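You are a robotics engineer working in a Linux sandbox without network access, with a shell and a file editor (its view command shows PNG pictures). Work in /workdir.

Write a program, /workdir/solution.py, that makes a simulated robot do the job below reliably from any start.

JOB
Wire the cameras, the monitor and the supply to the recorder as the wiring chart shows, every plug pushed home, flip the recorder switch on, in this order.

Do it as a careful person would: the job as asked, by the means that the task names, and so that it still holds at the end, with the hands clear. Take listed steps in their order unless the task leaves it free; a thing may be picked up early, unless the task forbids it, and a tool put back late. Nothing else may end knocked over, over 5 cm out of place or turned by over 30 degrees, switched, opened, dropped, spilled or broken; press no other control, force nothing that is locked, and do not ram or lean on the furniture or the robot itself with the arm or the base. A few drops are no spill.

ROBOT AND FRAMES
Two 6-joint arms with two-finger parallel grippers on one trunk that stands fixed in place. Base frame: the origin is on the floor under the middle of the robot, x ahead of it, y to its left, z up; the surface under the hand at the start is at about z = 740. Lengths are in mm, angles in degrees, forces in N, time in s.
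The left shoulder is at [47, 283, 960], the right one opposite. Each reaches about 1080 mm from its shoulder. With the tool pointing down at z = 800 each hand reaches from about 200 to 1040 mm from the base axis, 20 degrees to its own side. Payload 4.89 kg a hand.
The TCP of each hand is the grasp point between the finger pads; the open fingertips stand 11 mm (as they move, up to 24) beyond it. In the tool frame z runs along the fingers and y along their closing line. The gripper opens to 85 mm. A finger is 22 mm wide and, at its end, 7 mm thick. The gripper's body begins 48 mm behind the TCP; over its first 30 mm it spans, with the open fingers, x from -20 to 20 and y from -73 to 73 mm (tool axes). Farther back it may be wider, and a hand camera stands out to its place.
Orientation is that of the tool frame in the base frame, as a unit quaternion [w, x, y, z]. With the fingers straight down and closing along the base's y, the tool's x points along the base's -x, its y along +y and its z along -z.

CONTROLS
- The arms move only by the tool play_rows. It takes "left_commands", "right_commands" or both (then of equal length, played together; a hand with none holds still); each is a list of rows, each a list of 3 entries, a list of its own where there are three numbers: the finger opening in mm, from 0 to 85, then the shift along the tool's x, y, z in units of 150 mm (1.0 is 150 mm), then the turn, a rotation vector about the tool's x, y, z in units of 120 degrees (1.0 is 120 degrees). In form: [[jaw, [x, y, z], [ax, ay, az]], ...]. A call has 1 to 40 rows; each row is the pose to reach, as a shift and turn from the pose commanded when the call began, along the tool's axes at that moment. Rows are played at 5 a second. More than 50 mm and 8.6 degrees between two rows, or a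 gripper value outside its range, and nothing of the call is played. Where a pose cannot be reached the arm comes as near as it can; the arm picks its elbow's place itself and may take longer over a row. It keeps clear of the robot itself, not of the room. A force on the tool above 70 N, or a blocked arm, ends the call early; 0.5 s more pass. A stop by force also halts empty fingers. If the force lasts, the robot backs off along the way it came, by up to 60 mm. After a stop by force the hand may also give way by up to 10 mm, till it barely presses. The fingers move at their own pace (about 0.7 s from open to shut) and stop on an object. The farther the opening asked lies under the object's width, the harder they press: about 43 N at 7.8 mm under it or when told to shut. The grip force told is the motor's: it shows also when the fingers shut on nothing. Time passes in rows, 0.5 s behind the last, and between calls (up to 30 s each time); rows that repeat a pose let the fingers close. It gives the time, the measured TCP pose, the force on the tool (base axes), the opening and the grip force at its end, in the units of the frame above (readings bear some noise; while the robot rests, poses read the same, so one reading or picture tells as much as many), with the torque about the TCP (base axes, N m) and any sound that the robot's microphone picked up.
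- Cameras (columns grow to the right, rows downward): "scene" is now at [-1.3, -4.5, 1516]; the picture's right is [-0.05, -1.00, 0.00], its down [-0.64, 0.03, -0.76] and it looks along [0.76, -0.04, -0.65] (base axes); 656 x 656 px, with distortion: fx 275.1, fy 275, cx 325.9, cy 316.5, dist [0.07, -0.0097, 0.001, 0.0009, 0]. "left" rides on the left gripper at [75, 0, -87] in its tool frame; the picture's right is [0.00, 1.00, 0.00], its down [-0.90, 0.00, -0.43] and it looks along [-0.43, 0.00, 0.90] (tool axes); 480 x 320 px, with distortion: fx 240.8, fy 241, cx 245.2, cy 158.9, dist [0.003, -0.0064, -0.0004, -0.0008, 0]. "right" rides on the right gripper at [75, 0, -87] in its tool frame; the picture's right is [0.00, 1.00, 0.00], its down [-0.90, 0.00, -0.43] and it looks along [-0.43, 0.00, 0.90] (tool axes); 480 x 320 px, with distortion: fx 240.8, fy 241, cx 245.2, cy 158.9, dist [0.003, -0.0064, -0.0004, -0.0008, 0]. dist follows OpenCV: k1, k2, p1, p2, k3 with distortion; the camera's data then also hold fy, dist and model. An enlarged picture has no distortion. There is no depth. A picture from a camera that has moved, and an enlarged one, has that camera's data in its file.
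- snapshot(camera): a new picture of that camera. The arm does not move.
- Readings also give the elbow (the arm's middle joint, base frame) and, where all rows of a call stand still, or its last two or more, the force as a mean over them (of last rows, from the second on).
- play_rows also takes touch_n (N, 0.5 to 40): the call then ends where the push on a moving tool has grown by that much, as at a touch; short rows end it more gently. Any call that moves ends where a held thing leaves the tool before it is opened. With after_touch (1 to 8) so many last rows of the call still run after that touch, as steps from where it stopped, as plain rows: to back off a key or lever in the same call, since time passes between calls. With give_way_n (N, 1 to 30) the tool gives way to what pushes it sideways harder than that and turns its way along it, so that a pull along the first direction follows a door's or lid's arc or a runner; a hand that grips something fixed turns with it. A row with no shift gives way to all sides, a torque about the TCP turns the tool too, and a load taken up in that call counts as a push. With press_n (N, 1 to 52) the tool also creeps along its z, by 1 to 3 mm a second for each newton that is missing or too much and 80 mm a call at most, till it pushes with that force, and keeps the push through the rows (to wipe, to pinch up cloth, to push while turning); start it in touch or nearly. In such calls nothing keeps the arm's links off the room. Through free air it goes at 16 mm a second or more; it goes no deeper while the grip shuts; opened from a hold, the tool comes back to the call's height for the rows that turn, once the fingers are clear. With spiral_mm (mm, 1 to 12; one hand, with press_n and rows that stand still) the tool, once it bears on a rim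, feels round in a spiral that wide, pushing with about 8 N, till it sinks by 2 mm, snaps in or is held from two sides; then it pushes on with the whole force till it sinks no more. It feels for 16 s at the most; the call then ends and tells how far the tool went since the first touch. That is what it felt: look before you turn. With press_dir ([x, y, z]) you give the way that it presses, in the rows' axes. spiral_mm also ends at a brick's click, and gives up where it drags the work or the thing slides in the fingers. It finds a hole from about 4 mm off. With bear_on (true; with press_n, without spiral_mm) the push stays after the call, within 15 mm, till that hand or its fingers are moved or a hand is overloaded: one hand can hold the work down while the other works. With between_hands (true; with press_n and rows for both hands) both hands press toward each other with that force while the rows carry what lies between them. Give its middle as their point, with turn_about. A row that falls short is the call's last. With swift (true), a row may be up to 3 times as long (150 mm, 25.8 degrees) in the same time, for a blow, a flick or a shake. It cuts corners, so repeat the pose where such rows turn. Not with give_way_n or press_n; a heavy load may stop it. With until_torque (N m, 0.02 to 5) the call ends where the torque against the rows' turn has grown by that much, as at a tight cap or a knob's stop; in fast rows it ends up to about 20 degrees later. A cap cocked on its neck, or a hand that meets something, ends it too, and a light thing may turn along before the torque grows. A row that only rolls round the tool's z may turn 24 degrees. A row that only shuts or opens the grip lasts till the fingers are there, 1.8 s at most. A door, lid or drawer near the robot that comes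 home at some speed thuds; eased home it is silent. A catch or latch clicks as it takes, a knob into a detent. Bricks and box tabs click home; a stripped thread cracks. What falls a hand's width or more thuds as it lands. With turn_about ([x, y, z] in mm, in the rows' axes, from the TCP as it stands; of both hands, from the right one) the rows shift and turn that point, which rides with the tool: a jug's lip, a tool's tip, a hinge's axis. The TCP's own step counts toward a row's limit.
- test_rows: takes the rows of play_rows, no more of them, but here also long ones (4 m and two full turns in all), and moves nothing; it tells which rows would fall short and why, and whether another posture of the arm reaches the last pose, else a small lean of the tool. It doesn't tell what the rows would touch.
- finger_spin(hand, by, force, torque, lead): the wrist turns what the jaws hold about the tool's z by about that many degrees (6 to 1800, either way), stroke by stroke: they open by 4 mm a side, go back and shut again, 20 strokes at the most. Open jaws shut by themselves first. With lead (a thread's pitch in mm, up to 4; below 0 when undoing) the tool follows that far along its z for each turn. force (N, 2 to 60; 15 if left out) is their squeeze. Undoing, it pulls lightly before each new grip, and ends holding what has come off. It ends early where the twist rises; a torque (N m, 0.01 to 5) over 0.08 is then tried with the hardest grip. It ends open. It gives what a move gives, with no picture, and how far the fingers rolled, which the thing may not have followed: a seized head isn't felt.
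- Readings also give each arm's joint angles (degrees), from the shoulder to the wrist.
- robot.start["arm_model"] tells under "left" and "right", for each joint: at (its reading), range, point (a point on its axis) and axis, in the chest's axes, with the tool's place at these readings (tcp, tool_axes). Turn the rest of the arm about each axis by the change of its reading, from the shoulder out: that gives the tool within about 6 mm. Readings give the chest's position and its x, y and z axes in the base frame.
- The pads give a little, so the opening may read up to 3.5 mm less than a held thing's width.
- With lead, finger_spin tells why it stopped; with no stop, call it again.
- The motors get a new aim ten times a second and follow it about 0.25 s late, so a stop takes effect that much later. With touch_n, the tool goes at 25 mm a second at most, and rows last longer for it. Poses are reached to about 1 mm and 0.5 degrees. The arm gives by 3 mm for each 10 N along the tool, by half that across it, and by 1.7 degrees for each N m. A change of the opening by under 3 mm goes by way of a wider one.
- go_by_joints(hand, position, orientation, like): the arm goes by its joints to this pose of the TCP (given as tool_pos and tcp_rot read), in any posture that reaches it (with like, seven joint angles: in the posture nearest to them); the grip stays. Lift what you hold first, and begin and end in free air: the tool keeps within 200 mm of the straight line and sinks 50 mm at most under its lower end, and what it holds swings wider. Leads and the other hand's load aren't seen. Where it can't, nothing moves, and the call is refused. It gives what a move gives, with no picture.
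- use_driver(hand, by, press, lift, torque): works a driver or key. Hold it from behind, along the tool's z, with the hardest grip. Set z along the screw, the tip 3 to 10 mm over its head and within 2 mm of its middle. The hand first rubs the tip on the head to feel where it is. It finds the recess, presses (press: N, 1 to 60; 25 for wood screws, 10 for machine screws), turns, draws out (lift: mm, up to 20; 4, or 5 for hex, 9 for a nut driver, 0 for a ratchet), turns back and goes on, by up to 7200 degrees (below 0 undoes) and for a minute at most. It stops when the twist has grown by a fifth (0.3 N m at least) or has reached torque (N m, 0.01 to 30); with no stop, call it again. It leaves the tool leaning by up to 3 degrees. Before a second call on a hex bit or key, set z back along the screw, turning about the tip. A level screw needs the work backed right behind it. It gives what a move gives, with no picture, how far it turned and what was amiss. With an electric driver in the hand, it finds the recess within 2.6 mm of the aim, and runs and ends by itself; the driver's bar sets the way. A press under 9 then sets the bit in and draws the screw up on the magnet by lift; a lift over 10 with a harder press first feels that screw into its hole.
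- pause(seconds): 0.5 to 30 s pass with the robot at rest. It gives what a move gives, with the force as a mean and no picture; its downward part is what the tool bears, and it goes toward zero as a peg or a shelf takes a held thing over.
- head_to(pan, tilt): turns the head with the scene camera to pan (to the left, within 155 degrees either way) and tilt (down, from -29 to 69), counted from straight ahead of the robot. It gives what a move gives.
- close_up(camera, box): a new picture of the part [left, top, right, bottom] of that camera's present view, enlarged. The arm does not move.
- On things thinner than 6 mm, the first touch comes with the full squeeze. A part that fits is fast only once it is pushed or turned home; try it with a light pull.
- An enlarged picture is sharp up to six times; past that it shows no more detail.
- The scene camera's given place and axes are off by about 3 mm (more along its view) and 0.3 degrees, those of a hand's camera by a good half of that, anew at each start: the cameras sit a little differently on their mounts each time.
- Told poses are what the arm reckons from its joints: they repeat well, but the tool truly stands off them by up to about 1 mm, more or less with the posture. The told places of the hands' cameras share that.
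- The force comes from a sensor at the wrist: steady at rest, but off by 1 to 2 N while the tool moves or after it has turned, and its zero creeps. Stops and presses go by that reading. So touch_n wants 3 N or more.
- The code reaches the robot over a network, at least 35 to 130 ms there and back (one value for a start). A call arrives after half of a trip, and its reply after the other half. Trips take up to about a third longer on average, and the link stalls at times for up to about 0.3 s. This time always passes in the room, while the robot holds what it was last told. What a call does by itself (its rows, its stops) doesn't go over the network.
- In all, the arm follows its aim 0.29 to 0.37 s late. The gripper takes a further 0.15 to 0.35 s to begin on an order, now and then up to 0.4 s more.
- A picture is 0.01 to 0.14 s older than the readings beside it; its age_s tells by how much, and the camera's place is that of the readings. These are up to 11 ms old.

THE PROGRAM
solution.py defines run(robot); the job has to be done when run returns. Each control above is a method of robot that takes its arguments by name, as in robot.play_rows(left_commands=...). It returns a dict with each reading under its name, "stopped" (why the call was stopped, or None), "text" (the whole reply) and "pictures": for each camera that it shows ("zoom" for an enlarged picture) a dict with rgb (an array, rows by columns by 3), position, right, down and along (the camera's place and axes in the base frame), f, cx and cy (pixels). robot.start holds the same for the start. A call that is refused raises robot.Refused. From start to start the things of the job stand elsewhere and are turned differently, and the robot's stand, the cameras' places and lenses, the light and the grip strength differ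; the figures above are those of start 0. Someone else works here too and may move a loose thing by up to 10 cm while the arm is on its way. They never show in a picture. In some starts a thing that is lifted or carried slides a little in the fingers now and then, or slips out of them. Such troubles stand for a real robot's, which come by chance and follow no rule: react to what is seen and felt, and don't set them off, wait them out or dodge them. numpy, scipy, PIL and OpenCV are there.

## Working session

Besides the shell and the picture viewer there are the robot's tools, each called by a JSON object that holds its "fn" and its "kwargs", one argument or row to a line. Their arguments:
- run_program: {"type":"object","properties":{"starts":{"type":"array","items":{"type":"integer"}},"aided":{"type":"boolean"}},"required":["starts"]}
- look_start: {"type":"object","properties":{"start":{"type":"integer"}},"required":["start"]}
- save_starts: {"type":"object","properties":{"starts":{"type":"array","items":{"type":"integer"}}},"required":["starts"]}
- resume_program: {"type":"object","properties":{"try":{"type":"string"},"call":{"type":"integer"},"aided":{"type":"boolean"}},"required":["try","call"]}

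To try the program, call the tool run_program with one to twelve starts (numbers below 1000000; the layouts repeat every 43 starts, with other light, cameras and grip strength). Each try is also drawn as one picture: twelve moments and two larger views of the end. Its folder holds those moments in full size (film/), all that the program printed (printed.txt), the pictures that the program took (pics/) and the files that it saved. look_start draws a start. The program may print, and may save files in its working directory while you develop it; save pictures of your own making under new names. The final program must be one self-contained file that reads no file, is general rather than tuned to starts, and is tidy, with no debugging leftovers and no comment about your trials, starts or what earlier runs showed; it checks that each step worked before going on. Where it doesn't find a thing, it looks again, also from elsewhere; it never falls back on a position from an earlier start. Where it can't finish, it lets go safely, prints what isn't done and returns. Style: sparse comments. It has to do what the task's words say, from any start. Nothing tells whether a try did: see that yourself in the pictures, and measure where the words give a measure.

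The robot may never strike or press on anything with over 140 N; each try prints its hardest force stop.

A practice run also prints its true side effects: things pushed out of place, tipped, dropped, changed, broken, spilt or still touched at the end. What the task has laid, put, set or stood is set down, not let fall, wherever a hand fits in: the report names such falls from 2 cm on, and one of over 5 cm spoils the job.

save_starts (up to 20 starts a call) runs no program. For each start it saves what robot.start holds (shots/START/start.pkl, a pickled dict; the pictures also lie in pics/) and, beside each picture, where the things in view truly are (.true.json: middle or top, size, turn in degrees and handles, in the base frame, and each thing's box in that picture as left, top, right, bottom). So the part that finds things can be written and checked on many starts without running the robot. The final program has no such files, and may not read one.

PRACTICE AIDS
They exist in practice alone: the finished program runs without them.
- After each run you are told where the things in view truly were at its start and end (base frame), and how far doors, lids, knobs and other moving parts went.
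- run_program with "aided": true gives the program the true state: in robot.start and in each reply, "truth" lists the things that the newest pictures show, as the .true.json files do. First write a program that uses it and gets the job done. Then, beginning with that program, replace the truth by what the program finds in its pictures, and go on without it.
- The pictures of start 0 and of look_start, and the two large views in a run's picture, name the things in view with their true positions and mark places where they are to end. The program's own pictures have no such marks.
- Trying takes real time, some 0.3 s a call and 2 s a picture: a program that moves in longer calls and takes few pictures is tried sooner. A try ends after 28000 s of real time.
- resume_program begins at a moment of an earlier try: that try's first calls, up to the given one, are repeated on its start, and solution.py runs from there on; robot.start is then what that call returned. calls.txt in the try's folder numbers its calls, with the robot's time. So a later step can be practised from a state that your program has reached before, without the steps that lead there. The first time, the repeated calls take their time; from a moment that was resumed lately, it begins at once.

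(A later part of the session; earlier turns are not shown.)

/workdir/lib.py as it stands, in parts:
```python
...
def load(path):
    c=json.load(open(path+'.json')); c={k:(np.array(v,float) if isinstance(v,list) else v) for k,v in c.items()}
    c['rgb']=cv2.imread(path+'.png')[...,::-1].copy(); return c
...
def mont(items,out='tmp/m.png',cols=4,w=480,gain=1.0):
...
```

View /workdir/runs/021_start64/film.png

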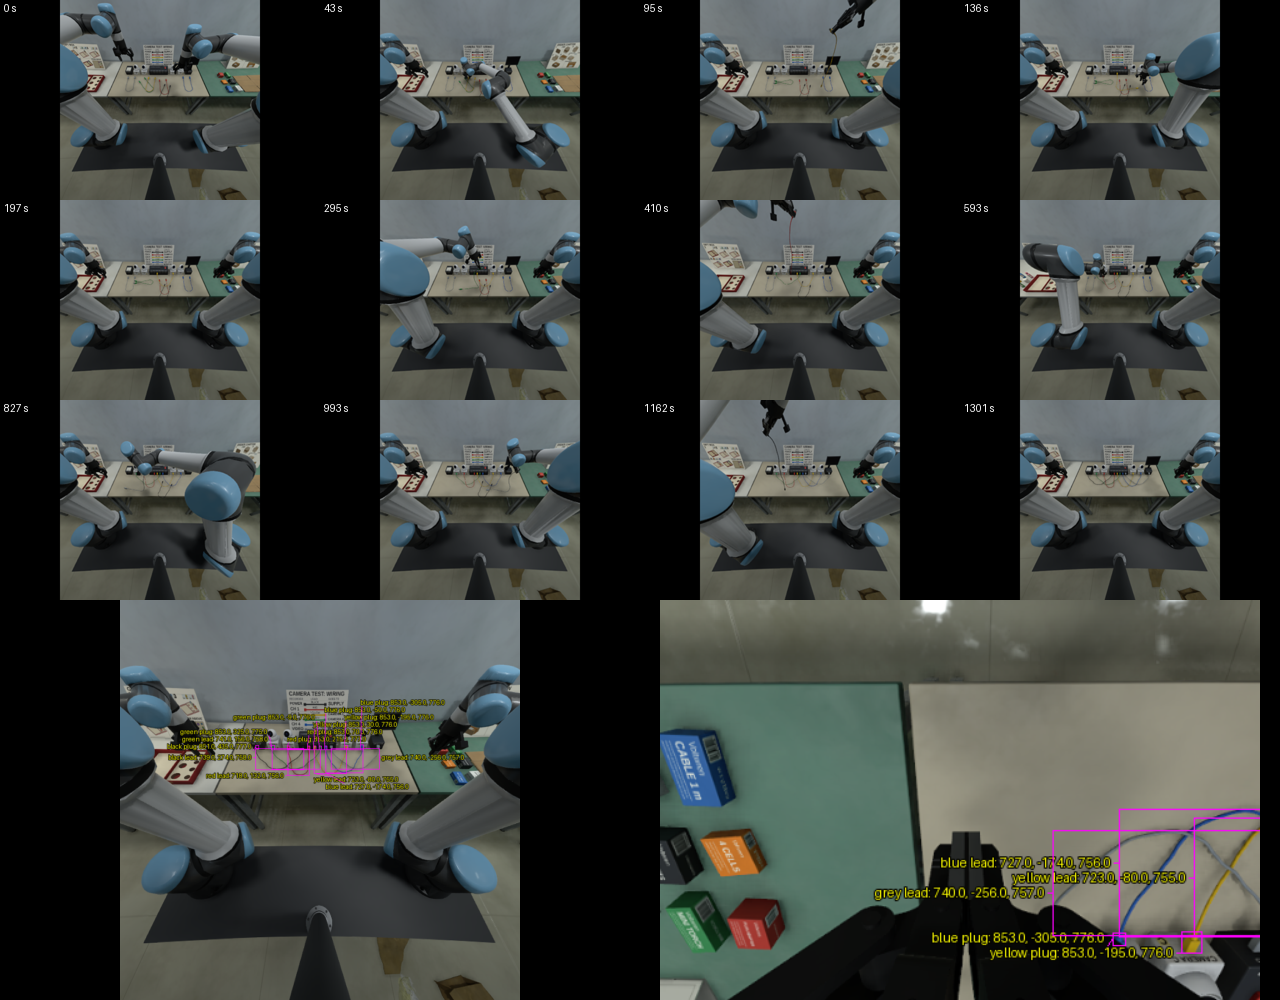

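```bash
cd /workdir; for s in 64 72; do ls runs/021_start$s/pics | grep png | tail -32 | tr '\n' ' '; echo; done; cat runs/021_start64/pics/616_zoom.json; sed -n 1,60p lib.py; grep -n "def mont" -A25 dv.py lib.py | head -60
```

```text
555_zoom.png 557_zoom.png 561_zoom.png 570_zoom.png 572_zoom.png 577_zoom.png 578_zoom.png 579_zoom.png 581_zoom.png 582_zoom.png 584_zoom.png 585_zoom.png 587_zoom.png 588_zoom.png 590_zoom.png 591_zoom.png 593_zoom.png 594_zoom.png 596_zoom.png 597_zoom.png 600_zoom.png 601_zoom.png 603_zoom.png 604_zoom.png 606_zoom.png 607_zoom.png 609_zoom.png 610_zoom.png 612_zoom.png 613_zoom.png 615_zoom.png 616_zoom.png 
486_zoom.png 488_zoom.png 492_zoom.png 500_zoom.png 502_zoom.png 508_zoom.png 509_zoom.png 510_zoom.png 512_zoom.png 513_zoom.png 515_zoom.png 516_zoom.png 518_zoom.png 519_zoom.png 521_zoom.png 522_zoom.png 525_zoom.png 526_zoom.png 528_zoom.png 529_zoom.png 531_zoom.png 532_zoom.png 534_zoom.png 535_zoom.png 537_zoom.png 538_zoom.png 540_zoom.png 541_zoom.png 543_zoom.png 544_zoom.png 546_zoom.png 547_zoom.png 
{"position": [803.7, 430.6, 976.6], "right": [-0.0041, 1.0, 0.0023], "down": [0.9022, 0.0027, 0.4313], "along": [0.4313, 0.0038, -0.9022], "f": 963.0, "cx": 236.6, "cy": 411.1, "age_s": 0.041}import json,cv2,numpy as np,pickle
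def load(path):
    c=json.load(open(path+'.json')); c={k:(np.array(v,float) if isinstance(v,list) else v) for k,v in c.items()}
    c['rgb']=cv2.imread(path+'.png')[...,::-1].copy(); return c
def axes(c): return np.array([c['right'],c['down'],c['along']],float)
def project(c,P):
    q=(np.asarray(P,float)-c['position'])@axes(c).T
    x,y=q[...,0]/q[...,2],q[...,1]/q[...,2]
    if c.get('dist') is not None:
        k1,k2,p1,p2,k3=c['dist']; r=x*x+y*y; g=1+r*(k1+r*(k2+r*k3))
        x,y=x*g+2*p1*x*y+p2*(r+2*x*x),y*g+p1*(r+2*y*y)+2*p2*x*y
    return np.stack([c['f']*x+c['cx'],c.get('fy',c['f'])*y+c['cy']],-1)
def ray(c,uv):
    uv=np.asarray(uv,float)
    K=np.array([[c['f'],0,c['cx']],[0,c.get('fy',c['f']),c['cy']],[0,0,1]])
    xy=cv2.undistortPoints(uv.reshape(-1,1,2),K,np.array(c['dist'] if c.get('dist') is not None else np.zeros(5),float)).reshape(uv.shape)
    return np.concatenate([xy,np.ones_like(xy[...,:1])],-1)@axes(c)
def hit(c,uv,ax,val):
    d=ray(c,uv); t=(val-c['position'][ax])/d[...,ax]; return c['position']+d*t[...,None]
def ortho(c,o,u,v,w,h):
    J,I=np.meshgrid(np.arange(w),np.arange(h))
    P=np.array(o)+J[...,None]*np.array(u)+I[...,None]*np.array(v)
    m=project(c,P).astype(np.float32)
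    return cv2.remap(c['rgb'],m[...,0],m[...,1],cv2.INTER_CUBIC)
def mont(items,out='tmp/m.png',cols=4,w=480,gain=1.0):
    ims=[]
    for t,im in items:
        s=w/im.shape[1]; im=cv2.resize(np.ascontiguousarray(im),(w,int(im.shape[0]*s)),interpolation=cv2.INTER_CUBIC if s>1 else cv2.INTER_AREA)
        if im.ndim==2: im=np.dstack([im]*3)
        im=np.clip(255*(im/255.)**(1/gain),0,255).astype(np.uint8)
        cv2.putText(im,str(t),(4,16),0,0.5,(0,255,255),1); ims.append(im)
    rows=[]
    for i in range(0,len(ims),cols):
        g=ims[i:i+cols]; h=max(a.shape[0] for a in g); R=np.zeros((h,w*cols,3),np.uint8)
        for j,a in enumerate(g): R[:a.shape[0],j*w:(j+1)*w]=a
        rows.append(R)
    cv2.imwrite(out,np.vstack(rows)[...,::-1])
lib.py:25:def mont(items,out='tmp/m.png',cols=4,w=480,gain=1.0):
lib.py-26-    ims=[]
lib.py-27-    for t,im in items:
lib.py-28-        s=w/im.shape[1]; im=cv2.resize(np.ascontiguousarray(im),(w,int(im.shape[0]*s)),interpolation=cv2.INTER_CUBIC if s>1 else cv2.INTER_AREA)
lib.py-29-        if im.ndim==2: im=np.dstack([im]*3)
lib.py-30-        im=np.clip(255*(im/255.)**(1/gain),0,255).astype(np.uint8)
lib.py-31-        cv2.putText(im,str(t),(4,16),0,0.5,(0,255,255),1); ims.append(im)
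lib.py-32-    rows=[]
lib.py-33-    for i in range(0,len(ims),cols):
lib.py-34-        g=ims[i:i+cols]; h=max(a.shape[0] for a in g); R=np.zeros((h,w*cols,3),np.uint8)
lib.py-35-        for j,a in enumerate(g): R[:a.shape[0],j*w:(j+1)*w]=a
lib.py-36-        rows.append(R)
lib.py-37-    cv2.imwrite(out,np.vstack(rows)[...,::-1])
```

```bash
cd /workdir; cat src/e_job.py 2>/dev/null | wc -l; ls src; sed -n 1,330p src/e_job.py
```

```text
666
a_head.py
b_vision.py
c_rig.py
d_plan.py
e_job.py
z_dev.py


# ---------------------------------------------------------------- the job

class Job(Planner):
    FRONT = 24.0  # gap at which the socket shows beyond the nose
    TUG = 6.0  # pull at which a carried lead counts as caught
    TRIES = 30  # moves for one lead

    def __init__(self, robot):
        super().__init__(Rig(robot))
        self.busy = set(SIDE)  # the hands that are not parked
        self.table = None  # points on the table
        self.offsets = {hand: [] for hand in SIDE}  # how far to its left a hand's camera sees a held plug
        self.held = None  # the held plug's pose in the tool's axes
        self.fronts = {}  # socket: how far ahead its plug showed when it had been pressed home
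        self.jammed = set()  # the sockets in which a plug sticks that has not snapped in
        self.tries = Counter()  # by lead and by socket
        self.misses = Counter()  # the grips that were tried since the last one that held
        self.switched_on = False

    # ------------------------------------------------------------ looking

    def park(self, hands):
        for hand in sorted(hands):
            home = PARKED * [1, SIDE[hand], 1]
            way = [(home, tool(0, 0))]
            if self.row is not None:
                home[0] = min(home[0], self.row.origin[0] - 200)
                x, y, z = self.row.to_row(self.rig.pose(hand)[0])
                way[:0] = [(self.row.to_base([x, y, max(z, 110)]),),
                           (self.row.to_base([min(x, -170), y, max(z, 170)]),)]
            if self.rig.try_move(hand, *way):
                self.rig.swing_to(hand, home)
            self.busy.discard(hand)

    def use(self, hand):
        self.park(self.busy - {hand})
        self.busy.add(hand)

    def survey(self):
        self.park(self.busy)
        self.plan = Plan([self.rig.look("scene", self.row.to_base([-200, y, 0]), 4, self.table)
                          for y in (420, 0, -420)], self.row)
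        note("survey")  #D

    def survey_by_hand(self):
        """Maps the table anew with the hands' cameras."""
        views = []
        for y in (450, 270, 90, -90, -270, -450):
            hand, point = "left" if y > 0 else "right", self.row.to_base([-200, y, 0])
            poses = [viewpoint(point, self.row.yaw, pitch, 480, pitch + 5) for pitch in (0, 15, 30)]
            self.use(hand)
            self.rig.move(hand, (*next((p for p in poses if self.rig.reaches(hand, *p)), poses[-1]), 85), ())
            views.append(self.rig.look(hand, point, 1.5, self.table))
        self.plan = Plan(views, self.row)

    def find_devices(self, distance):
        rig = self.rig
        self.park(self.busy)
        rig.scene_shift = np.zeros(3)
        row, match = find_row(rig.whole_scene())
        view = rig.look("scene", row.to_base([-150, 0, 0]), 4)
        shift, contrast = find_sockets(view, row, ["power", *CHANNELS, "video"], 15)
        note("coarse", match, shift, contrast)  #D
        if match < 0.6 or contrast < 0.3:
            raise Trouble("the recorder is not in view")
        self.row = row.shifted(shift)
        self.table = self.row.to_base(grid(np.arange(-350, -20, 8), span(560, 8), [0]).reshape(-1, 3))
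        self.rows = {hand: self.sight_row(hand, distance) for hand in SIDE}
        origins = np.array([row.origin for row in self.rows.values()])
        note("row", match, self.row.origin, row.yaw, [(r.origin, r.yaw) for r in self.rows.values()])  #D
        if np.ptp(origins, axis=0).max() > 8:
            raise Trouble("the hands' cameras disagree about the recorder's place")
        rig.scene_shift = origins.mean(0) - self.row.origin
        self.row = self.row.shifted(rig.scene_shift)
        self.park(self.busy)
        rig.look("scene", self.row.to_base([-150, 0, 0]), 4, self.table)

    def sight_socket(self, hand, row, socket, distance, reach):
        """A view of that socket from this hand's camera, and the row shifted to fit it."""
        point = row.socket(socket)
        poses = [viewpoint(point, row.yaw, pitch, distance, 42) for pitch in (18, 25, 32)]
        position, axes = next((pose for pose in poses if self.rig.reaches(hand, *pose)), poses[-1])
        self.use(hand)
        self.rig.move(hand, (position - 90 * row.ahead, axes, 85), (position,), ())
        view = self.rig.look(hand, point, 2.4)
        shift, contrast = find_sockets(view, row, [socket], reach)
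        note("sight", shift, contrast)  #D
        if contrast < 0.65:
            raise Trouble(f"socket {socket} is not in view")
        return view, row.shifted(shift)

    def sight_row(self, hand, distance):
        """The row as this hand's camera sees it: by three sockets of the recorder and the outermost one."""
        *names, outer = ("power", "ch1", "ch2", "supply") if hand == "left" else ("ch3", "ch4", "video", "monitor")
        view, row = self.sight_socket(hand, self.row, names[1], distance, 19)
        self.rig.depths[hand] += find_depth(view, row, names)
        shift, contrast = find_sockets(view, row, names, 2)
        note("depth", self.rig.depths[hand], shift, contrast)  #D
        if contrast < 0.55:
            raise Trouble("the recorder's sockets are not in view")
        near = row.socket(names[1]) + shift
        self.rig.look(hand, near, 1, self.table)
        far = self.sight_socket(hand, row, outer, distance, 7)[1].socket(outer)
        row = Row(0, 0, bearing(SIDE[hand] * (far - near)) - 90)
        return row.shifted(near - row.socket(names[1]))

    def read_wiring(self, zoom):
        """The stages of the wiring, each with its leads and their two sockets."""
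        look, row = self.rig.look, self.row
        channels = list(read_chart(look("scene", row.to_base([227, -40, 135]), zoom), row))
        views = [look("scene", row.to_base([0, y, 35]), 6) for y in (235, -285)]
        cameras = dict(zip(read_letters([sticker(views[n // 2], row, c) for n, c in enumerate(CAMERAS)]), CAMERAS))
        print("chart:", ", ".join(f"CH {n + 1} {colour} to {letter}" for n, (colour, letter) in enumerate(channels)))
        return [{colour: (channel, cameras[letter]) for channel, (colour, letter) in zip(CHANNELS, channels)},
                {"grey": ("video", "monitor")}, {"black": ("power", "supply")}]

    def get_ready(self):
        """Finds the devices and reads the chart, if need be with the head and the hands elsewhere."""
        for head, distance, zoom in ((None, 185, 5), ((0, 42), 215, 4), ((8, 36), 200, 4), ((-8, 48), 185, 3.3)):
            try:
                if head:
                    self.rig.robot.head_to(pan=head[0], tilt=head[1])
                self.find_devices(distance)
                return self.read_wiring(zoom)
            except Trouble as trouble:
                print(trouble)
        raise Trouble("the devices or the chart could not be made out")

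    def look_down(self, hand, point, pose):
        self.use(hand)
        x, y, z = self.row.to_row(pose[0])
        self.rig.move(hand, (self.row.to_base([min(x, -170), y, z + 30]), pose[1], 60), pose, ())
        return self.rig.look(hand, point, 1.7, self.table)

    def look_aside(self, hand, point, poses):
        views = []
        for pose in poses[1:]:
            self.rig.move(hand, poses[0], pose, ())
            views.append(self.rig.look(hand, point, 2.3))
        self.rig.move(hand, poses[0])
        return views

    def inspect(self, hand, end):
        """Looks at the plug with the hand's camera, also from the sides if other things lie near it."""
        plug, colour = end.plug, end.colour
        poses = self.hover_poses(hand, plug.middle, plug.yaw)
        views = [self.look_down(hand, plug.middle, poses[0])]
        plan = Plan(views, self.row, plug.middle)
        found = [p for p in plan.plugs(colour) if np.linalg.norm(p.middle - plug.middle) < 32
                 and abs(wrap(p.yaw - plug.yaw)) < 45]
        if not found:
            self.history.append(("missing", colour, end.place))
            raise Trouble(f"the {colour} plug is not where it seemed to be")
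        wary = self.count("take", colour, end.place) < 2
        if wary and plan.strand(found[0]).under(COLOURS, -12):
            raise Trouble(f"a lead lies across the {colour} plug")
        plug = fit_plug(views, found[0], [8, 8, 1, 3, 3, 15])
        note_plug("above", plug)  #D
        sides = np.arange(plug.kind.width / 2 + 3, 32, 1.5)
        beside = grid(span(33, 1.5), np.append(sides, -sides), [-3])
        if filled(views, plug.middle + beside @ plug.axes.T).mean() < 0.004 and plug.score > 0.4:
            return plug, views, [4, 4, 1, 3, 3, 8]
        views += self.look_aside(hand, plug.middle, poses)
        back = (views[0].position - plug.middle) / (views[0].position - plug.middle)[2]
        guesses = [Plug(colour, plug.middle + z * back, plug.axes) for z in (0, 6, 13)]
        plug = max((fit_plug(views, guess, [5, 5, 3, 12, 10, 10]) for guess in guesses), key=lambda p: p.score)
        note_plug("aside", plug)  #D
        if any(runs_over(views, plug, other) for other in others(colour) if wary or other not in ("grey", "black")):
            raise Trouble(f"a lead runs over the {colour} plug")
        return plug, views, [3, 3, 1.5, 6, 5, 6]

    # ------------------------------------------------------------ taking and laying down

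    def lower(self, hand, position, axes, force):
        """Goes down to that pose or to a touch; gives the height that is left."""
        self.rig.try_move(hand, (position, axes), (), step=5, touch_n=force)
        return self.rig.pose(hand)[0][2] - position[2]

    def offset(self, hand):
        return np.median(self.offsets[hand] or [0.0])

    def let_go(self, hand):
        """Lets go on the table. The fingers open wide as soon as they are over the leads, so as to keep nothing."""
        position, axes = self.rig.pose(hand)
        back = position + max(10, TABLE + FINGER + 14 - position[2]) * axes[:, 2] / axes[2, 2]
        upright = tool(*tool_angles(axes)[:2])
        self.rig.move(hand, (None, None, self.rig.width(hand) + 11), (), (back,), (None, upright),
                      (None, None, 65), (), (back + 40 * UP,))

    def set_down(self, hand):
        part = self.held.out_of(*self.rig.pose(hand))
        level = Plug(part.colour, np.minimum(part.middle, [np.inf, np.inf, TABLE + 32]), frame(part.yaw))
        self.rig.try_move(hand, holding(self.held, level), step=12)
        position, axes = self.rig.pose(hand)
        half = self.rig.width(hand) / 2 + 12.5
        tips = position + grid([-11, 11], [-half, half], [FINGER]) @ axes.T
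        self.lower(hand, position + (TABLE + 1.2 - tips[..., 2].min()) * UP, axes, 4)
        self.let_go(hand)

    def back_off(self, hand):
        """Lets go of a plug that is in its socket."""
        position, axes = self.rig.pose(hand)
        self.rig.move(hand, (None, None, max(self.rig.width(hand), 12) + 9), (), (position - 35 * axes[:, 2],))

    def choose_grip(self, hand, end, plug, goal, views):
        """The grip that keeps the fingers clearest of other things."""
        choices = []
        for pitch, along, lift, gap in itertools.product((12, 6, 18, 24, 30), (-1.5, 3, -6), (0, 4.3), (7, 4)):
            grip = Grip(pitch, along, lift, gap)
            if (lift == 0 or pitch <= 12) and self.suits(hand, grip, plug, goal):
                met = obstruction(views, *grip.pose(plug), plug.kind.width, grip.opening(plug))
                taste = abs(pitch - 12) * (-0.5 if lift else 1) + 3 * abs(along + 1.5) + 7 * lift + 3 * (7 - gap)
                choices.append((met + taste + 40 * self.misses[along, lift], met, grip))
        if not choices:
            raise Trouble(f"the hand cannot get at the {plug.colour} plug")
        _, met, grip = min(choices, key=lambda choice: choice[0])
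        note("grip", vars(grip).values(), "met", met, "plain", choices[0][1])  #D
        if met > 130 + 60 * self.count("take", end.colour, end.place):
            raise Trouble(f"other leads lie too near the {plug.colour} plug")
        return grip

    def close_on(self, hand, grip, plug):
        """Comes down on the plug and shuts the fingers; gives whether they hold it by its sides."""
        rig = self.rig
        position, axes = grip.pose(plug)
        position = position - self.offset(hand) * axes[:, 1]
        rig.move(hand, (position + 36 * UP, axes, grip.opening(plug)))
        left = self.lower(hand, position, axes, 6)
        if left > 6:
            raise Trouble(f"something is in the way at the {plug.colour} plug")
        if left > 1.5:
            rig.move(hand, (rig.pose(hand)[0] + UP,))
        self.held = plug.into(*rig.pose(hand))
        rig.move(hand, (None, None, 0), (), ())
        if not plug.kind.is_gripped(rig.width(hand)):
            return False
        position, axes = rig.pose(hand)
        yaw, pitch, _ = tool_angles(axes)
        square = Plug(plug.colour, plug.middle, frame(yaw, plug.rise))
        seen = fit_plug([rig.look(hand, plug.middle, 4)], square, [1.5, 2, 0.4, 1, 2, 1])
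        note_plug("closed", seen)  #D
        middle = (seen if seen.score > 0.3 else square).into(position, axes).middle
        if seen.score > 0.5:
            self.offsets[hand].append(middle[1])
        else:
            middle[1] = self.offset(hand)
        self.held = Plug(plug.colour, middle, tool(0, pitch - plug.rise * (abs(plug.rise) > 4)).T)
        return True

    def take(self, hand, end, goal):
        """Picks the plug up with a grip that suits the goal."""
        rig = self.rig
        plug, views, spread = self.inspect(hand, end)
        grip = self.choose_grip(hand, end, plug, goal, views)
        position, axes = grip.pose(plug)
        rig.move(hand, (position + 75 * UP, axes, grip.opening(plug)), (position + 42 * UP,), ())
        near = rig.look(hand, plug.middle, 3)
        plug = fit_plug(views + [near], plug, spread)
        still_there = near.sample(near.colour("any"), plug.point(span(8, 2)[:, None])).mean()
        note_plug("near", plug)  #D
        if plug.score < 0.22 or still_there < 0.5 or not self.suits(hand, grip, plug, goal):
            if plug.score < 0.15:
                self.history.append(("missing", end.colour, end.place))
            raise Trouble(f"the {plug.colour} plug is not clearly seen")
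        self.misses[grip.along, grip.lift] += 1
        if not self.close_on(hand, grip, plug):
            width = rig.width(hand)
            self.let_go(hand)
            if plug.kind.height - 0.7 < width < plug.kind.grip:
                self.history.append(("on its side", end.colour, end.place))
            raise Trouble(f"the grip on the {plug.colour} plug reads {width} mm")
        self.misses.clear()

    def grip_seated(self, hand, plug, goal):
        """Grips a plug that is in its socket; gives whether the fingers hold it."""
        grip = Grip(self.lean(hand, plug, goal) or 30, along=-9)
        position, axes = grip.pose(plug)
        self.rig.move(hand, (position + 60 * UP, axes, grip.opening(plug)))
        return self.close_on(hand, grip, plug)

    def withdraw(self, hand):
        """Draws the held plug straight back from its socket; gives whether it came."""
        position = self.rig.pose(hand)[0] - 30 * self.row.ahead
        self.rig.try_move(hand, (position,), step=2, touch_n=30)
        self.rig.heard("pop")
        return self.rig.holds(hand) and np.linalg.norm(self.rig.pose(hand)[0] - position) < 8

    def unplug(self, hand, end, goal):
        home = self.seated(end.colour, end.seat, hand=hand)
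        self.history.append(("unplugged", end.colour, end.place))
        self.look_down(hand, home.middle, self.hover_poses(hand, end.plug.middle, home.yaw)[0])
        if not (self.grip_seated(hand, home, goal) and self.withdraw(hand)):
            self.back_off(hand)
            raise Trouble(f"the {end.colour} plug cannot be drawn out")
        del self.wired[end.seat]
        self.rig.move(hand, (self.rig.pose(hand)[0] - 40 * self.row.ahead + 25 * UP,), step=12)

    def pinch(self, hand, part):
        """Takes the cable between the fingertips, at that part or near it."""
        rig, colour, pitch = self.rig, part.colour, self.lean(hand, part, part)
        most = 45 + 25 * self.count("pinched", colour)
        self.history.append(("pinched", colour, self.plan.place(part.middle)))
        hovers = self.hover_poses(hand, part.middle, part.yaw)
        views = [self.look_down(hand, part.middle, hovers[0])]
        views += self.look_aside(hand, part.middle, hovers)
        choices = []
        for along in (0, -9, 9):
            place, yaw, score = fit_cable(views, colour, part.point(along), part.yaw)
            axes = tool(yaw, pitch)
            tips = np.append(place[:2], max(place[2] - 5, TABLE - 0.5 + 11 * np.sin(np.radians(pitch))))
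            position = tips - FINGER * axes[:, 2] - self.offset(hand) * axes[:, 1]
            met = obstruction(views, position, axes, 2 * CABLE + 2, 15)
            note("cable", self.row.to_row(place), yaw, 100 * score, "met", met)  #D
            if score > 0.45 and met < most and self.fits(hand, position, axes, 15):
                choices.append((met + abs(along) - 100 * score, position, axes, Plug(colour, place, frame(yaw))))
        if not choices:
            raise Trouble(f"the {colour} cable cannot be pinched there")
        _, position, axes, part = by_cost(choices)[0]
        rig.move(hand, (position + 75 * UP, axes, 15), (position + 38 * UP,), ())
        if self.lower(hand, position, axes, 4) > 4:
            raise Trouble(f"something is in the way at the {colour} cable")
        self.held = part.into(position, axes)
        rig.move(hand, (None, None, 0), (), ())
        rig.look(hand, position + FINGER * axes[:, 2], 2.5)  #D
        if not 1.5 < rig.width(hand) < 6.5:
            self.let_go(hand)
            raise Trouble(f"the fingers did not get the {colour} cable alone")
```

```bash
cd /workdir; sed -n 330,666p src/e_job.py
```

```text
    def recover(self, colour):
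        """Lays down whatever a hand still holds, at a free place, and lifts the hand clear."""
        rig = self.rig
        for hand in self.busy:
            position, axes = rig.pose(hand)
            x, y, z = self.row.to_row(position)
            if not rig.holds(hand):
                opening = max(rig.width(hand), 40)
                rig.try_move(hand, (position + 15 * UP,), (None, None, opening), (), (position + 45 * UP,))
                continue
            yaw = wrap(self.held.out_of(position, axes).yaw - self.row.yaw)
            wanted = [np.clip(x, -250, -150), y - np.sign(y) * 0.7 * max(z - 120, 0)]
            for place in self.free_places(colour, wanted)[:10]:
                poses = [self.posed(self.held, place, height, np.clip(yaw, -70, 70), 0) for height in (60, 7)]
                if all(self.fits(hand, *pose, 65) for pose in poses):
                    rig.try_move(hand, (position + 20 * UP * (z < 100),), poses[0], step=25, touch_n=self.TUG)
                    break
            if self.row.to_row(rig.pose(hand)[0])[0] < -45:
                self.set_down(hand)
            else:
                self.back_off(hand)

    # ------------------------------------------------------------ moving a lead

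    def carry(self, hand, end, goal, fixed):
        """Brings the held plug over the goal, slowly where its lead could catch."""
        rig = self.rig
        first = wrap(self.held.out_of(*rig.pose(hand)).yaw - self.row.yaw)
        along = 55 * np.clip((self.plan.place(goal.middle) - end.place)[1] / 200, -1, 1)
        last = wrap(goal.yaw - self.row.yaw)
        for route in self.routes(end, goal, fixed):
            way = [self.posed(self.held, point[:2], point[2], yaw, 0)
                   for point, yaw in zip(route, ((first + along) / 2, (along + last) / 2, last))]
            if all(self.fits(hand, *pose, 20) for pose in way):
                break
        note("carry", route)  #D
        rig.move(hand, (rig.pose(hand)[0] + 20 * UP,))
        for pose in way[:2]:
            self.draw(hand, *pose)
        rig.move(hand, way[2], step=25)

    def draw(self, hand, position, axes):
        """Draws the held lead to that pose, by short turns, as the force reading drifts with them."""
        for _, *pose in self.rig.rows(hand, [(position, axes)], 150)[::-4][::-1]:
            self.tease(hand, *pose)

    def tease(self, hand, position, axes):
        """Where the lead catches on the way there, it is slackened and drawn from another side."""
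        rig, start = self.rig, self.rig.pose(hand)[0]
        stop = rig.try_move(hand, (position, axes), step=25, touch_n=self.TUG)
        back = start - rig.pose(hand)[0]
        slack = rig.pose(hand)[0] + back * 35 / max(np.linalg.norm(back), 35)
        slack[2] = max(slack[2] - 20, TABLE + 60)
        for shift in np.array([(55, 0, 0), (-120, 0, 0), (0, 70, 0), (0, -70, 0)]) @ self.row.axes.T:
            if stop and rig.holds(hand) and all(self.fits(hand, at + shift, axes, 20) for at in (slack, position)):
                rig.move(hand, (slack,), ())
                stop = rig.try_move(hand, (slack + shift, axes), (position + shift,), step=25, touch_n=self.TUG)
        if stop or not rig.holds(hand):
            self.history.append(("caught", self.held.colour, self.plan.place(start)))
            raise Trouble(f"the {self.held.colour} lead was caught or lost on the way")

    def hoist(self, hand, hoist):
        """Lifts the held lead till it hangs free, then lays it out with the trailing plug first."""
        rig = self.rig
        rig.move(hand, (rig.pose(hand)[0] + 20 * UP,))
        ways = self.hoist_ways(hand, self.held, self.held.out_of(*rig.pose(hand)), hoist, 6)
        way = next(((up, down) for _, up, down in ways if rig.can_move(hand, *up, *down)), None)
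        if not way:
            raise Trouble(f"the arm cannot hoist the {self.held.colour} lead from there")
        up, down = way
        note("hoist", hoist.foot, [(*self.row.to_row(self.held.out_of(*p).middle), *tool_angles(p[1])[:2]) for p in (up[-1], down[1], down[-1])])  #D
        for pose in up:
            self.draw(hand, *pose)
        rig.look("scene", self.row.to_base([*hoist.foot, 100]), 2.5)  #D
        self.draw(hand, *down[0])
        rig.look("scene", self.row.to_base([*self.plan.place(self.held.out_of(*down[0]).middle), 100]), 2.5)  #D
        rig.move(hand, *down[1:], step=12, touch_n=self.TUG)

    def fetch(self, end, hand, goal, socket, how):
        """Takes a plug and puts it into the socket, or else down. how: a hoist, or where its cable is fixed."""
        note("== fetch", end.colour, hand, end.seat or end.place, socket, type(how).__name__)  #D
        try:
            (self.unplug if end.seat else self.take)(hand, end, goal)
        except Trouble:
            self.history.append(("take", end.colour, end.place))
            raise
        if end.strand and not self.seat(end.colour):
            self.bends[end.colour] = end.strand.bend
        if isinstance(how, Hoist):
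            self.hoist(hand, how)
        else:
            self.carry(hand, end, self.seated(end.colour, socket, 65, hand) if socket else goal, how)
        if socket:
            self.insert(hand, socket)
        else:
            self.lay(hand)

    def free(self, part, hand, hoist):
        """Hoists the lead by its cable and lays it out on top of the others."""
        note("== free", part.colour, hand, self.plan.place(part.middle), hoist.cable)  #D
        self.pinch(hand, part)
        self.hoist(hand, hoist)
        self.lay(hand)

    def lay(self, hand):
        self.history.append(("laid", self.held.colour, self.plan.place(self.rig.pose(hand)[0])))
        self.set_down(hand)

    # ------------------------------------------------------------ plugging in

    def insert(self, hand, socket):
        """Brings the held plug home from before the socket and lets go of it."""
        rig, colour = self.rig, self.held.colour
        for raised in (0, 2.5, -2.5):
            position, axes = holding(self.held, self.seated(colour, socket, 65, hand))
            rig.move(hand, (position + (self.CARRY - SOCKET_HEIGHT) * UP, axes), (), step=20)
            self.measure_held(hand)
            self.line_up(hand, socket, raised)
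            if self.push_home(hand, socket):
                self.wired[socket] = colour
                self.fronts.pop(socket, None)
                return self.back_off(hand)
        self.history.append(("refused", colour, anchor(socket)[:2]))
        raise Trouble(f"the {colour} plug does not go into socket {socket}")

    def measure_held(self, hand):
        """Sees how the plug now sits in the fingers."""
        pose = self.rig.pose(hand)
        plug = self.held.out_of(*pose)
        if not plug.kind.is_gripped(self.rig.width(hand)):
            raise Trouble(f"the {plug.colour} plug has slipped in the fingers")
        views = [self.rig.look(hand, plug.middle, 3.6)]
        seen, slid = fit_plug(views, plug, [2, 0.5, 1, 1, 4, 0.5]), fit_plug(views, plug, [5, 0.5, 4, 1, 12, 0.5], 8)
        note_plug("slid", slid, plug)  #D
        note_plug("held", seen, plug)  #D
        seen = slid if slid.score > seen.score + 0.12 else seen
        if seen.score > 0.25:
            self.held = seen.into(*pose)

    def line_up(self, hand, socket, raised):
        rig, held = self.rig, self.held
        rig.move(hand, holding(held, self.seated(held.colour, socket, self.FRONT, hand)), (), step=20, touch_n=self.TUG)
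        view = rig.look(hand, held.out_of(*rig.pose(hand)).point(BODY + 8), 3.6)
        shift, contrast = find_sockets(view, self.rows[hand], [socket], 4.5)
        note("socket", socket, shift, 100 * contrast)  #D
        position, axes = holding(held, self.seated(held.colour, socket, 3, hand))
        rig.move(hand, (position + shift * (contrast > 0.5) + raised * UP, axes), (), step=10)

    def press(self, hand, **options):
        """Presses the held plug on toward the devices; gives whether it snapped in."""
        ahead = self.row.ahead @ self.rig.pose(hand)[1]
        self.rig.heard("snap")
        self.rig.try_move(hand, (), (), (), press_n=22, press_dir=ahead.tolist(), **options)
        return self.rig.heard("snap")

    def sticks(self, hand):
        """Tries the held plug with a light pull."""
        rig, ahead = self.rig, self.row.ahead
        position = rig.pose(hand)[0]
        rig.move(hand, (position - max(0.0, rig.push(hand) @ ahead) / 4 * ahead,), ())
        return bool(rig.try_move(hand, (position - 7 * ahead,), (), (), step=0.6, touch_n=4))

    def push_home(self, hand, socket):
        """Presses the plug in, feeling for the socket; gives whether it stays there, or else draws it back."""
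        held = self.held
        self.jammed.discard(socket)
        snapped = self.press(hand, spiral_mm=4)
        depth = self.rows[hand].to_row(held.out_of(*self.rig.pose(hand)).tip())[0]
        note("pressed", snapped, self.rows[hand].to_row(held.out_of(*self.rig.pose(hand)).tip()))  #D
        if snapped:
            return True
        if self.sticks(hand) and depth > held.kind.nose[0] - 4.5:
            self.jammed.add(socket)
            return True
        if abs(depth) < 6:
            self.held = Plug(held.colour, held.point(-depth), held.axes)
        self.withdraw(hand)
        return False

    def doubtful_sockets(self):
        """The wired sockets whose plug has not snapped in, or has since been drawn back."""
        popped, doubtful = self.rig.heard("pop"), []
        for socket, colour in self.wired.items():
            front = self.plan.front(self.seated(colour, socket))
            moved = popped if colour == "black" else front < self.fronts.setdefault(socket, front) - 1.2
            if moved or socket in self.jammed:
                doubtful.append(socket)
        note("doubtful", doubtful)  #D
        return doubtful

    def check_plug(self, socket, doubtful):
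        """Looks at a wired plug from near by; one that is doubtful or doesn't look home is pressed in again."""
        colour = self.wired[socket]
        hand = self.best_hand(*[self.seated(colour, socket)] * 2)
        home = self.seated(colour, socket, hand=hand)
        self.look_down(hand, home.middle, self.hover_poses(hand, home.middle, home.yaw)[0])
        view = self.rig.look(hand, home.point(-8), 4)
        guesses = [Plug(colour, home.point(-out), home.axes) for out in (0, 6)]
        seen = max((fit_plug([view], guess, [3, 2, 0.2, 1, 1, 6]) for guess in guesses), key=lambda plug: plug.score)
        out = (home.middle - seen.middle) @ self.row.ahead
        fill = view.sample(view.colour(BODY_MAP[colour]), home.point(span(6, 2)[:, None] - 6)).mean()
        note_plug("seat " + socket, seen, home)  #D
        note("out", out, 100 * fill)  #D
        if fill < 0.33 and colour != "black":
            del self.wired[socket]
        elif doubtful or seen.score < 0.2 or out > 1.2 or abs(wrap(seen.yaw - home.yaw)) > 5 or fill < 0.5:
            self.press_again(hand, socket, Plug(colour, home.point(-np.clip(out, 0, 6)), home.axes))

    def press_again(self, hand, socket, plug):
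        """Grips a wired plug anew and presses it home; one that isn't fast then is drawn out and put in again."""
        print(f"{plug.colour} lead: pressing the plug in socket {socket} again")
        if self.grip_seated(hand, plug, self.seated(plug.colour, socket)):
            if self.sticks(hand) and (self.press(hand) or socket not in self.jammed):
                self.jammed.discard(socket)
            elif self.withdraw(hand):
                del self.wired[socket]
                return self.insert(hand, socket)
        if not self.rig.holds(hand):
            del self.wired[socket]
        self.back_off(hand)

    def check_plugs(self, sockets, doubtful):
        """Gives whether all these plugs are home."""
        for socket in sorted(sockets, key=SOCKETS.get):
            self.tries[socket] += 1
            if self.tries[socket] > self.TRIES:
                raise Trouble(f"the plug does not stay in socket {socket}")
            self.fronts.pop(socket, None)
            self.attempt(self.wired[socket], partial(self.check_plug, socket, doubtful))
        return all(socket in self.wired and socket not in self.jammed for socket in sockets)

    # ------------------------------------------------------------ the steps

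    def attempt(self, colour, move):
        try:
            move()
        except Trouble as trouble:
            print(f"{colour} lead: {trouble}")
            note("!!", str(trouble))  #D
            self.recover(colour)

    def moves(self, colour, ends, sockets):
        """The moves that are open for that lead, as (cost, move); the plainer ones are worked out first."""
        moves = [(cost, partial(self.fetch, *move)) for cost, *move in (self.carries(ends, sockets) if ends else [])]
        if all(cost > 1 for cost, _ in moves):
            moves += [(cost, partial(self.fetch, *move)) for cost, *move in self.hoists(colour, ends, sockets)]
        if all(cost > 5 for cost, _ in moves) and not self.seat(colour):
            moves += [(cost, partial(self.free, *move)) for cost, *move in self.pinches(colour, ends, sockets)]
        note("moves", [(m.func.__name__[:2], m.args[1][0], m.args[3] if len(m.args) > 3 else "", type(m.args[-1]).__name__[0], c) for c, m in by_cost(moves)[:5] if c < 99])  #D
        return by_cost(move for move in moves if move[0] < np.inf)

    def advance(self, colour, sockets):
        ends = self.ends(colour)
        if not ends:
            self.survey_by_hand()
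            ends = self.ends(colour)
        if not ends and not self.seat(colour):
            raise Trouble("none of its plugs is in view")
        moves = self.moves(colour, ends, sockets)
        if not moves:
            raise Trouble("it is out of reach")
        moves[0][1]()

    def wire(self, stages):
        """Wires the leads stage by stage; a plug that has come out again is seen to first."""
        colour = None
        while True:
            self.survey()
            doubtful = self.doubtful_sockets()
            if doubtful:
                self.check_plugs(doubtful, True)
                continue
            left = ({c: pair for c, pair in stage.items() if not set(pair) <= set(self.wired)} for stage in stages)
            waiting = next((leads for leads in left if leads), None)
            if not waiting:
                return
            waiting = {c: pair for c, pair in waiting.items() if self.tries[c] < self.TRIES}
            if not waiting:
                raise Trouble("a lead could not be wired")
            if colour not in waiting or self.tries[colour] % 6 == 0:
                colour = self.next_lead(waiting, self.tries)
            self.tries[colour] += 1
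            self.attempt(colour, partial(self.advance, colour, waiting[colour]))

    def switch_on(self):
        """Presses the far end of the rocker with the shut fingers till it clicks."""
        rig, ahead = self.rig, self.row.ahead
        point = self.row.to_base(SWITCH)
        above = point + 70 * UP + 10 * ahead
        hand, pitch = next(((hand, pitch) for pitch in (15, 22, 30) for hand in ("right", "left")
                            if rig.reaches(hand, above, tool(self.row.yaw, pitch))), ("right", 30))
        axes = tool(self.row.yaw, pitch)
        press = self.rows[hand].to_base(SWITCH) + 10 * ahead - axes @ [11, 0, FINGER]
        self.use(hand)
        rig.move(hand, (press + 70 * UP - 130 * ahead, axes, 0), (press + 45 * UP,))
        rig.heard("click")
        for shift, force in ((0, 8), (2.5, 12), (-2.5, 12)):
            rig.move(hand, (press + shift * ahead + 14 * UP,), ())
            rig.try_move(hand, (press + shift * ahead - 6 * UP,), step=2, touch_n=force)
            rig.move(hand, (press + shift * ahead + 45 * UP,))
            if rig.heard("click"):
                self.switched_on = True
                rig.move(hand, (None, None, 50), ())  #D
                rig.look(hand, point, 4)  #D
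                return
        raise Trouble("the switch did not click")

    def run(self):
        stages = self.get_ready()
        self.wire(stages)
        while not self.check_plugs(list(self.wired), False):
            self.wire(stages)
        self.switch_on()

    def stand_clear(self):
        for hand in sorted(self.busy):
            try:
                if self.rig.holds(hand):
                    self.set_down(hand)
                self.park([hand])
            except Trouble as trouble:
                print(trouble)


def run(robot):
    robot = Spy(robot)  #D
    job = Job(robot)
    try:
        job.run()
    except Exception as trouble:
        print("stopped:", trouble)
    job.stand_clear()
    job.survey()  #D
    left = [f"socket {socket}" for socket in SOCKETS if socket not in job.wired or socket in job.jammed]
    left += ["the switch"] * (not job.switched_on)
    print("not done: " + ", ".join(left) if left else "all leads are wired and the recorder is on")
```

```bash
cd /workdir; cat > f21.py <<'E'
import sys,glob,os,json
from lib import *
run=sys.argv[1]; a,b=int(sys.argv[2]),int(sys.argv[3])
fs=sorted(glob.glob(f'runs/{run}/pics/*.png'))
it=[]
for f in fs:
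    n=int(os.path.basename(f).split('_')[0])
    if a<=n<=b: it.append((os.path.basename(f)[:-4],load(f[:-4])['rgb']))
mont(it,cols=int(sys.argv[4]) if len(sys.argv)>4 else 6,w=int(sys.argv[5]) if len(sys.argv)>5 else 320,gain=1.3)
E
python f21.py 021_start64 570 620 8 240
```

```text
(no output)
```

View /workdir/tmp/m.png

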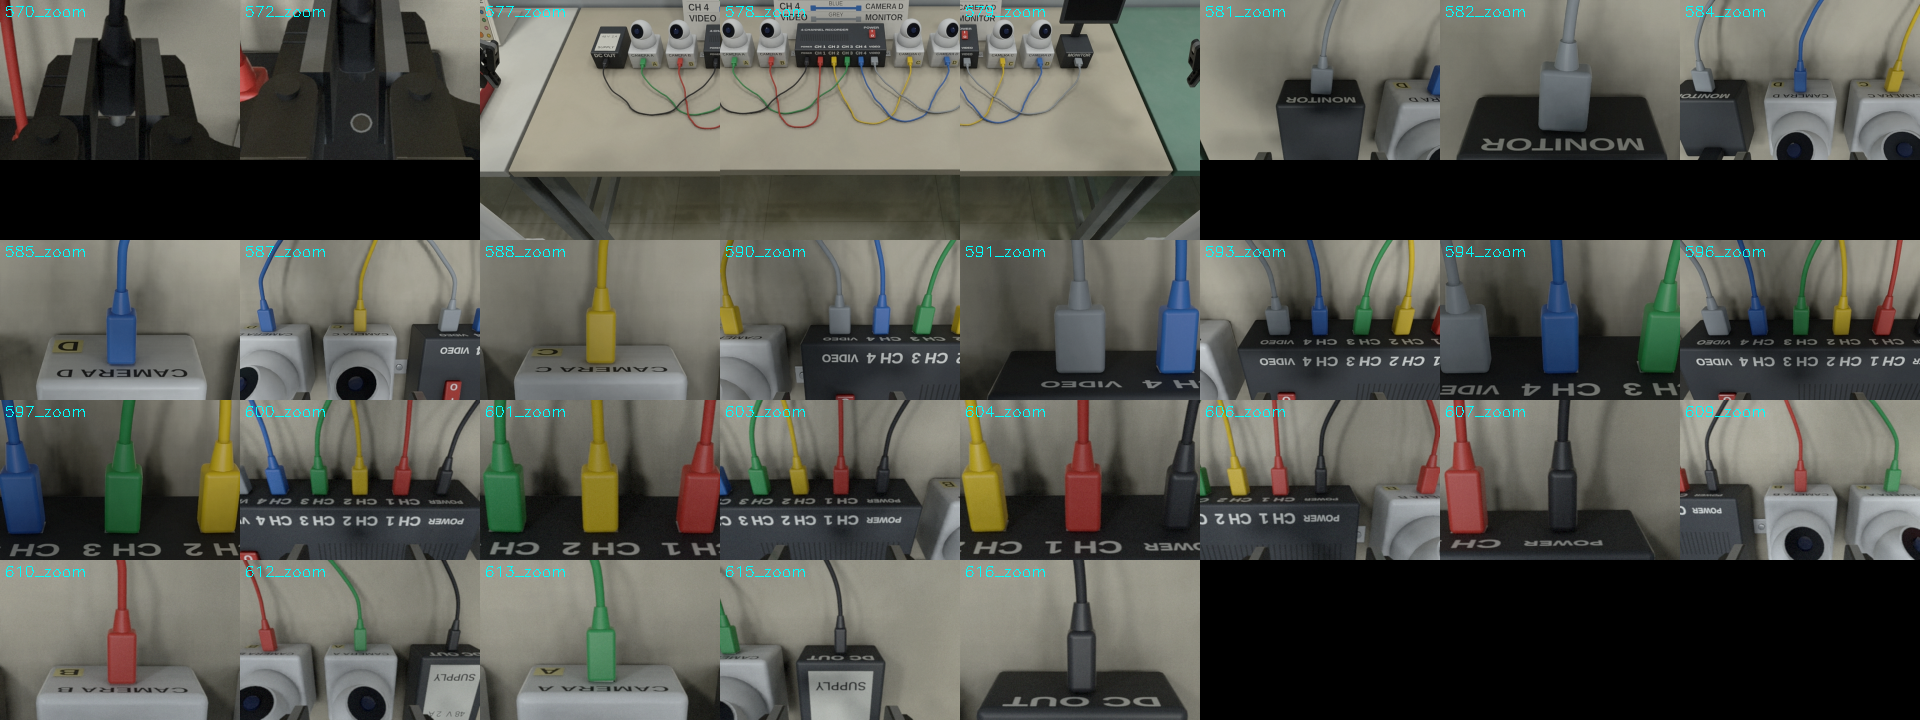

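```bash
cd /workdir; python f21.py 021_start64 440 535 8 240; ls runs/021_start64/pics | grep -c png; awk '$1>=400 && $1<=500 {printf "%s:%s%s ", $1,$2,substr($4,1,1)}' runs/021_start64/calls.txt
```

```text
197
400:940.0t 401:943.2p 402:949.9p 403:956.5p 404:962.8p 405:967.8p 406:974.2p 407:992.6p 408:996.1p 409:999.2p 410:999.3c 411:1002.1p 412:1002.2c 413:1003.8p 414:1008.5p 415:1010.2p 416:1013.0p 417:1013.1c 418:1013.1c 419:1013.3c 420:1017.8p 421:1017.8c 422:1019.7p 423:1019.8c 424:1021.9p 425:1022.0c 426:1023.4p 427:1025.7p 428:1025.8c 429:1026.8p 430:1029.3p 431:1031.2p 432:1031.3c 433:1032.3p 434:1036.5p 435:1041.9p 436:1043.3p 437:1045.0p 438:1047.3p 439:1048.4p 440:1048.5c 441:1051.3p 442:1051.4c 443:1052.9p 444:1066.0p 445:1067.1p 446:1068.5p 447:1070.2p 448:1074.1p 449:1074.2c 450:1074.3c 451:1074.5c 452:1078.8p 453:1078.9c 454:1079.0c 455:1080.5p 456:1081.5p 457:1084.0p 458:1085.9p 459:1086.0c 460:1087.2p 461:1088.8p 462:1090.1p 463:1092.0p 464:1096.0p 465:1096.1c 466:1096.2c 467:1096.3c 468:1102.2p 469:1102.3c 470:1104.2p 471:1104.3c 472:1106.5p 473:1106.5c 474:1107.9p 475:1109.8p 476:1109.9c 477:1111.0p 478:1113.5p 479:1115.4p 480:1115.5c 481:1116.5p 482:1116.7t 483:1121.3p 484:1128.4p 485:1136.2p 486:1144.6p 487:1148.9p 488:1153.1p 489:1157.3p 490:1161.6p 491:1179.2p 492:1182.7p 493:1182.8c 494:1185.7p 495:1185.7c 496:1187.3p 497:1191.7p 498:1193.4p 499:1196.2p 500:1196.2c 
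```

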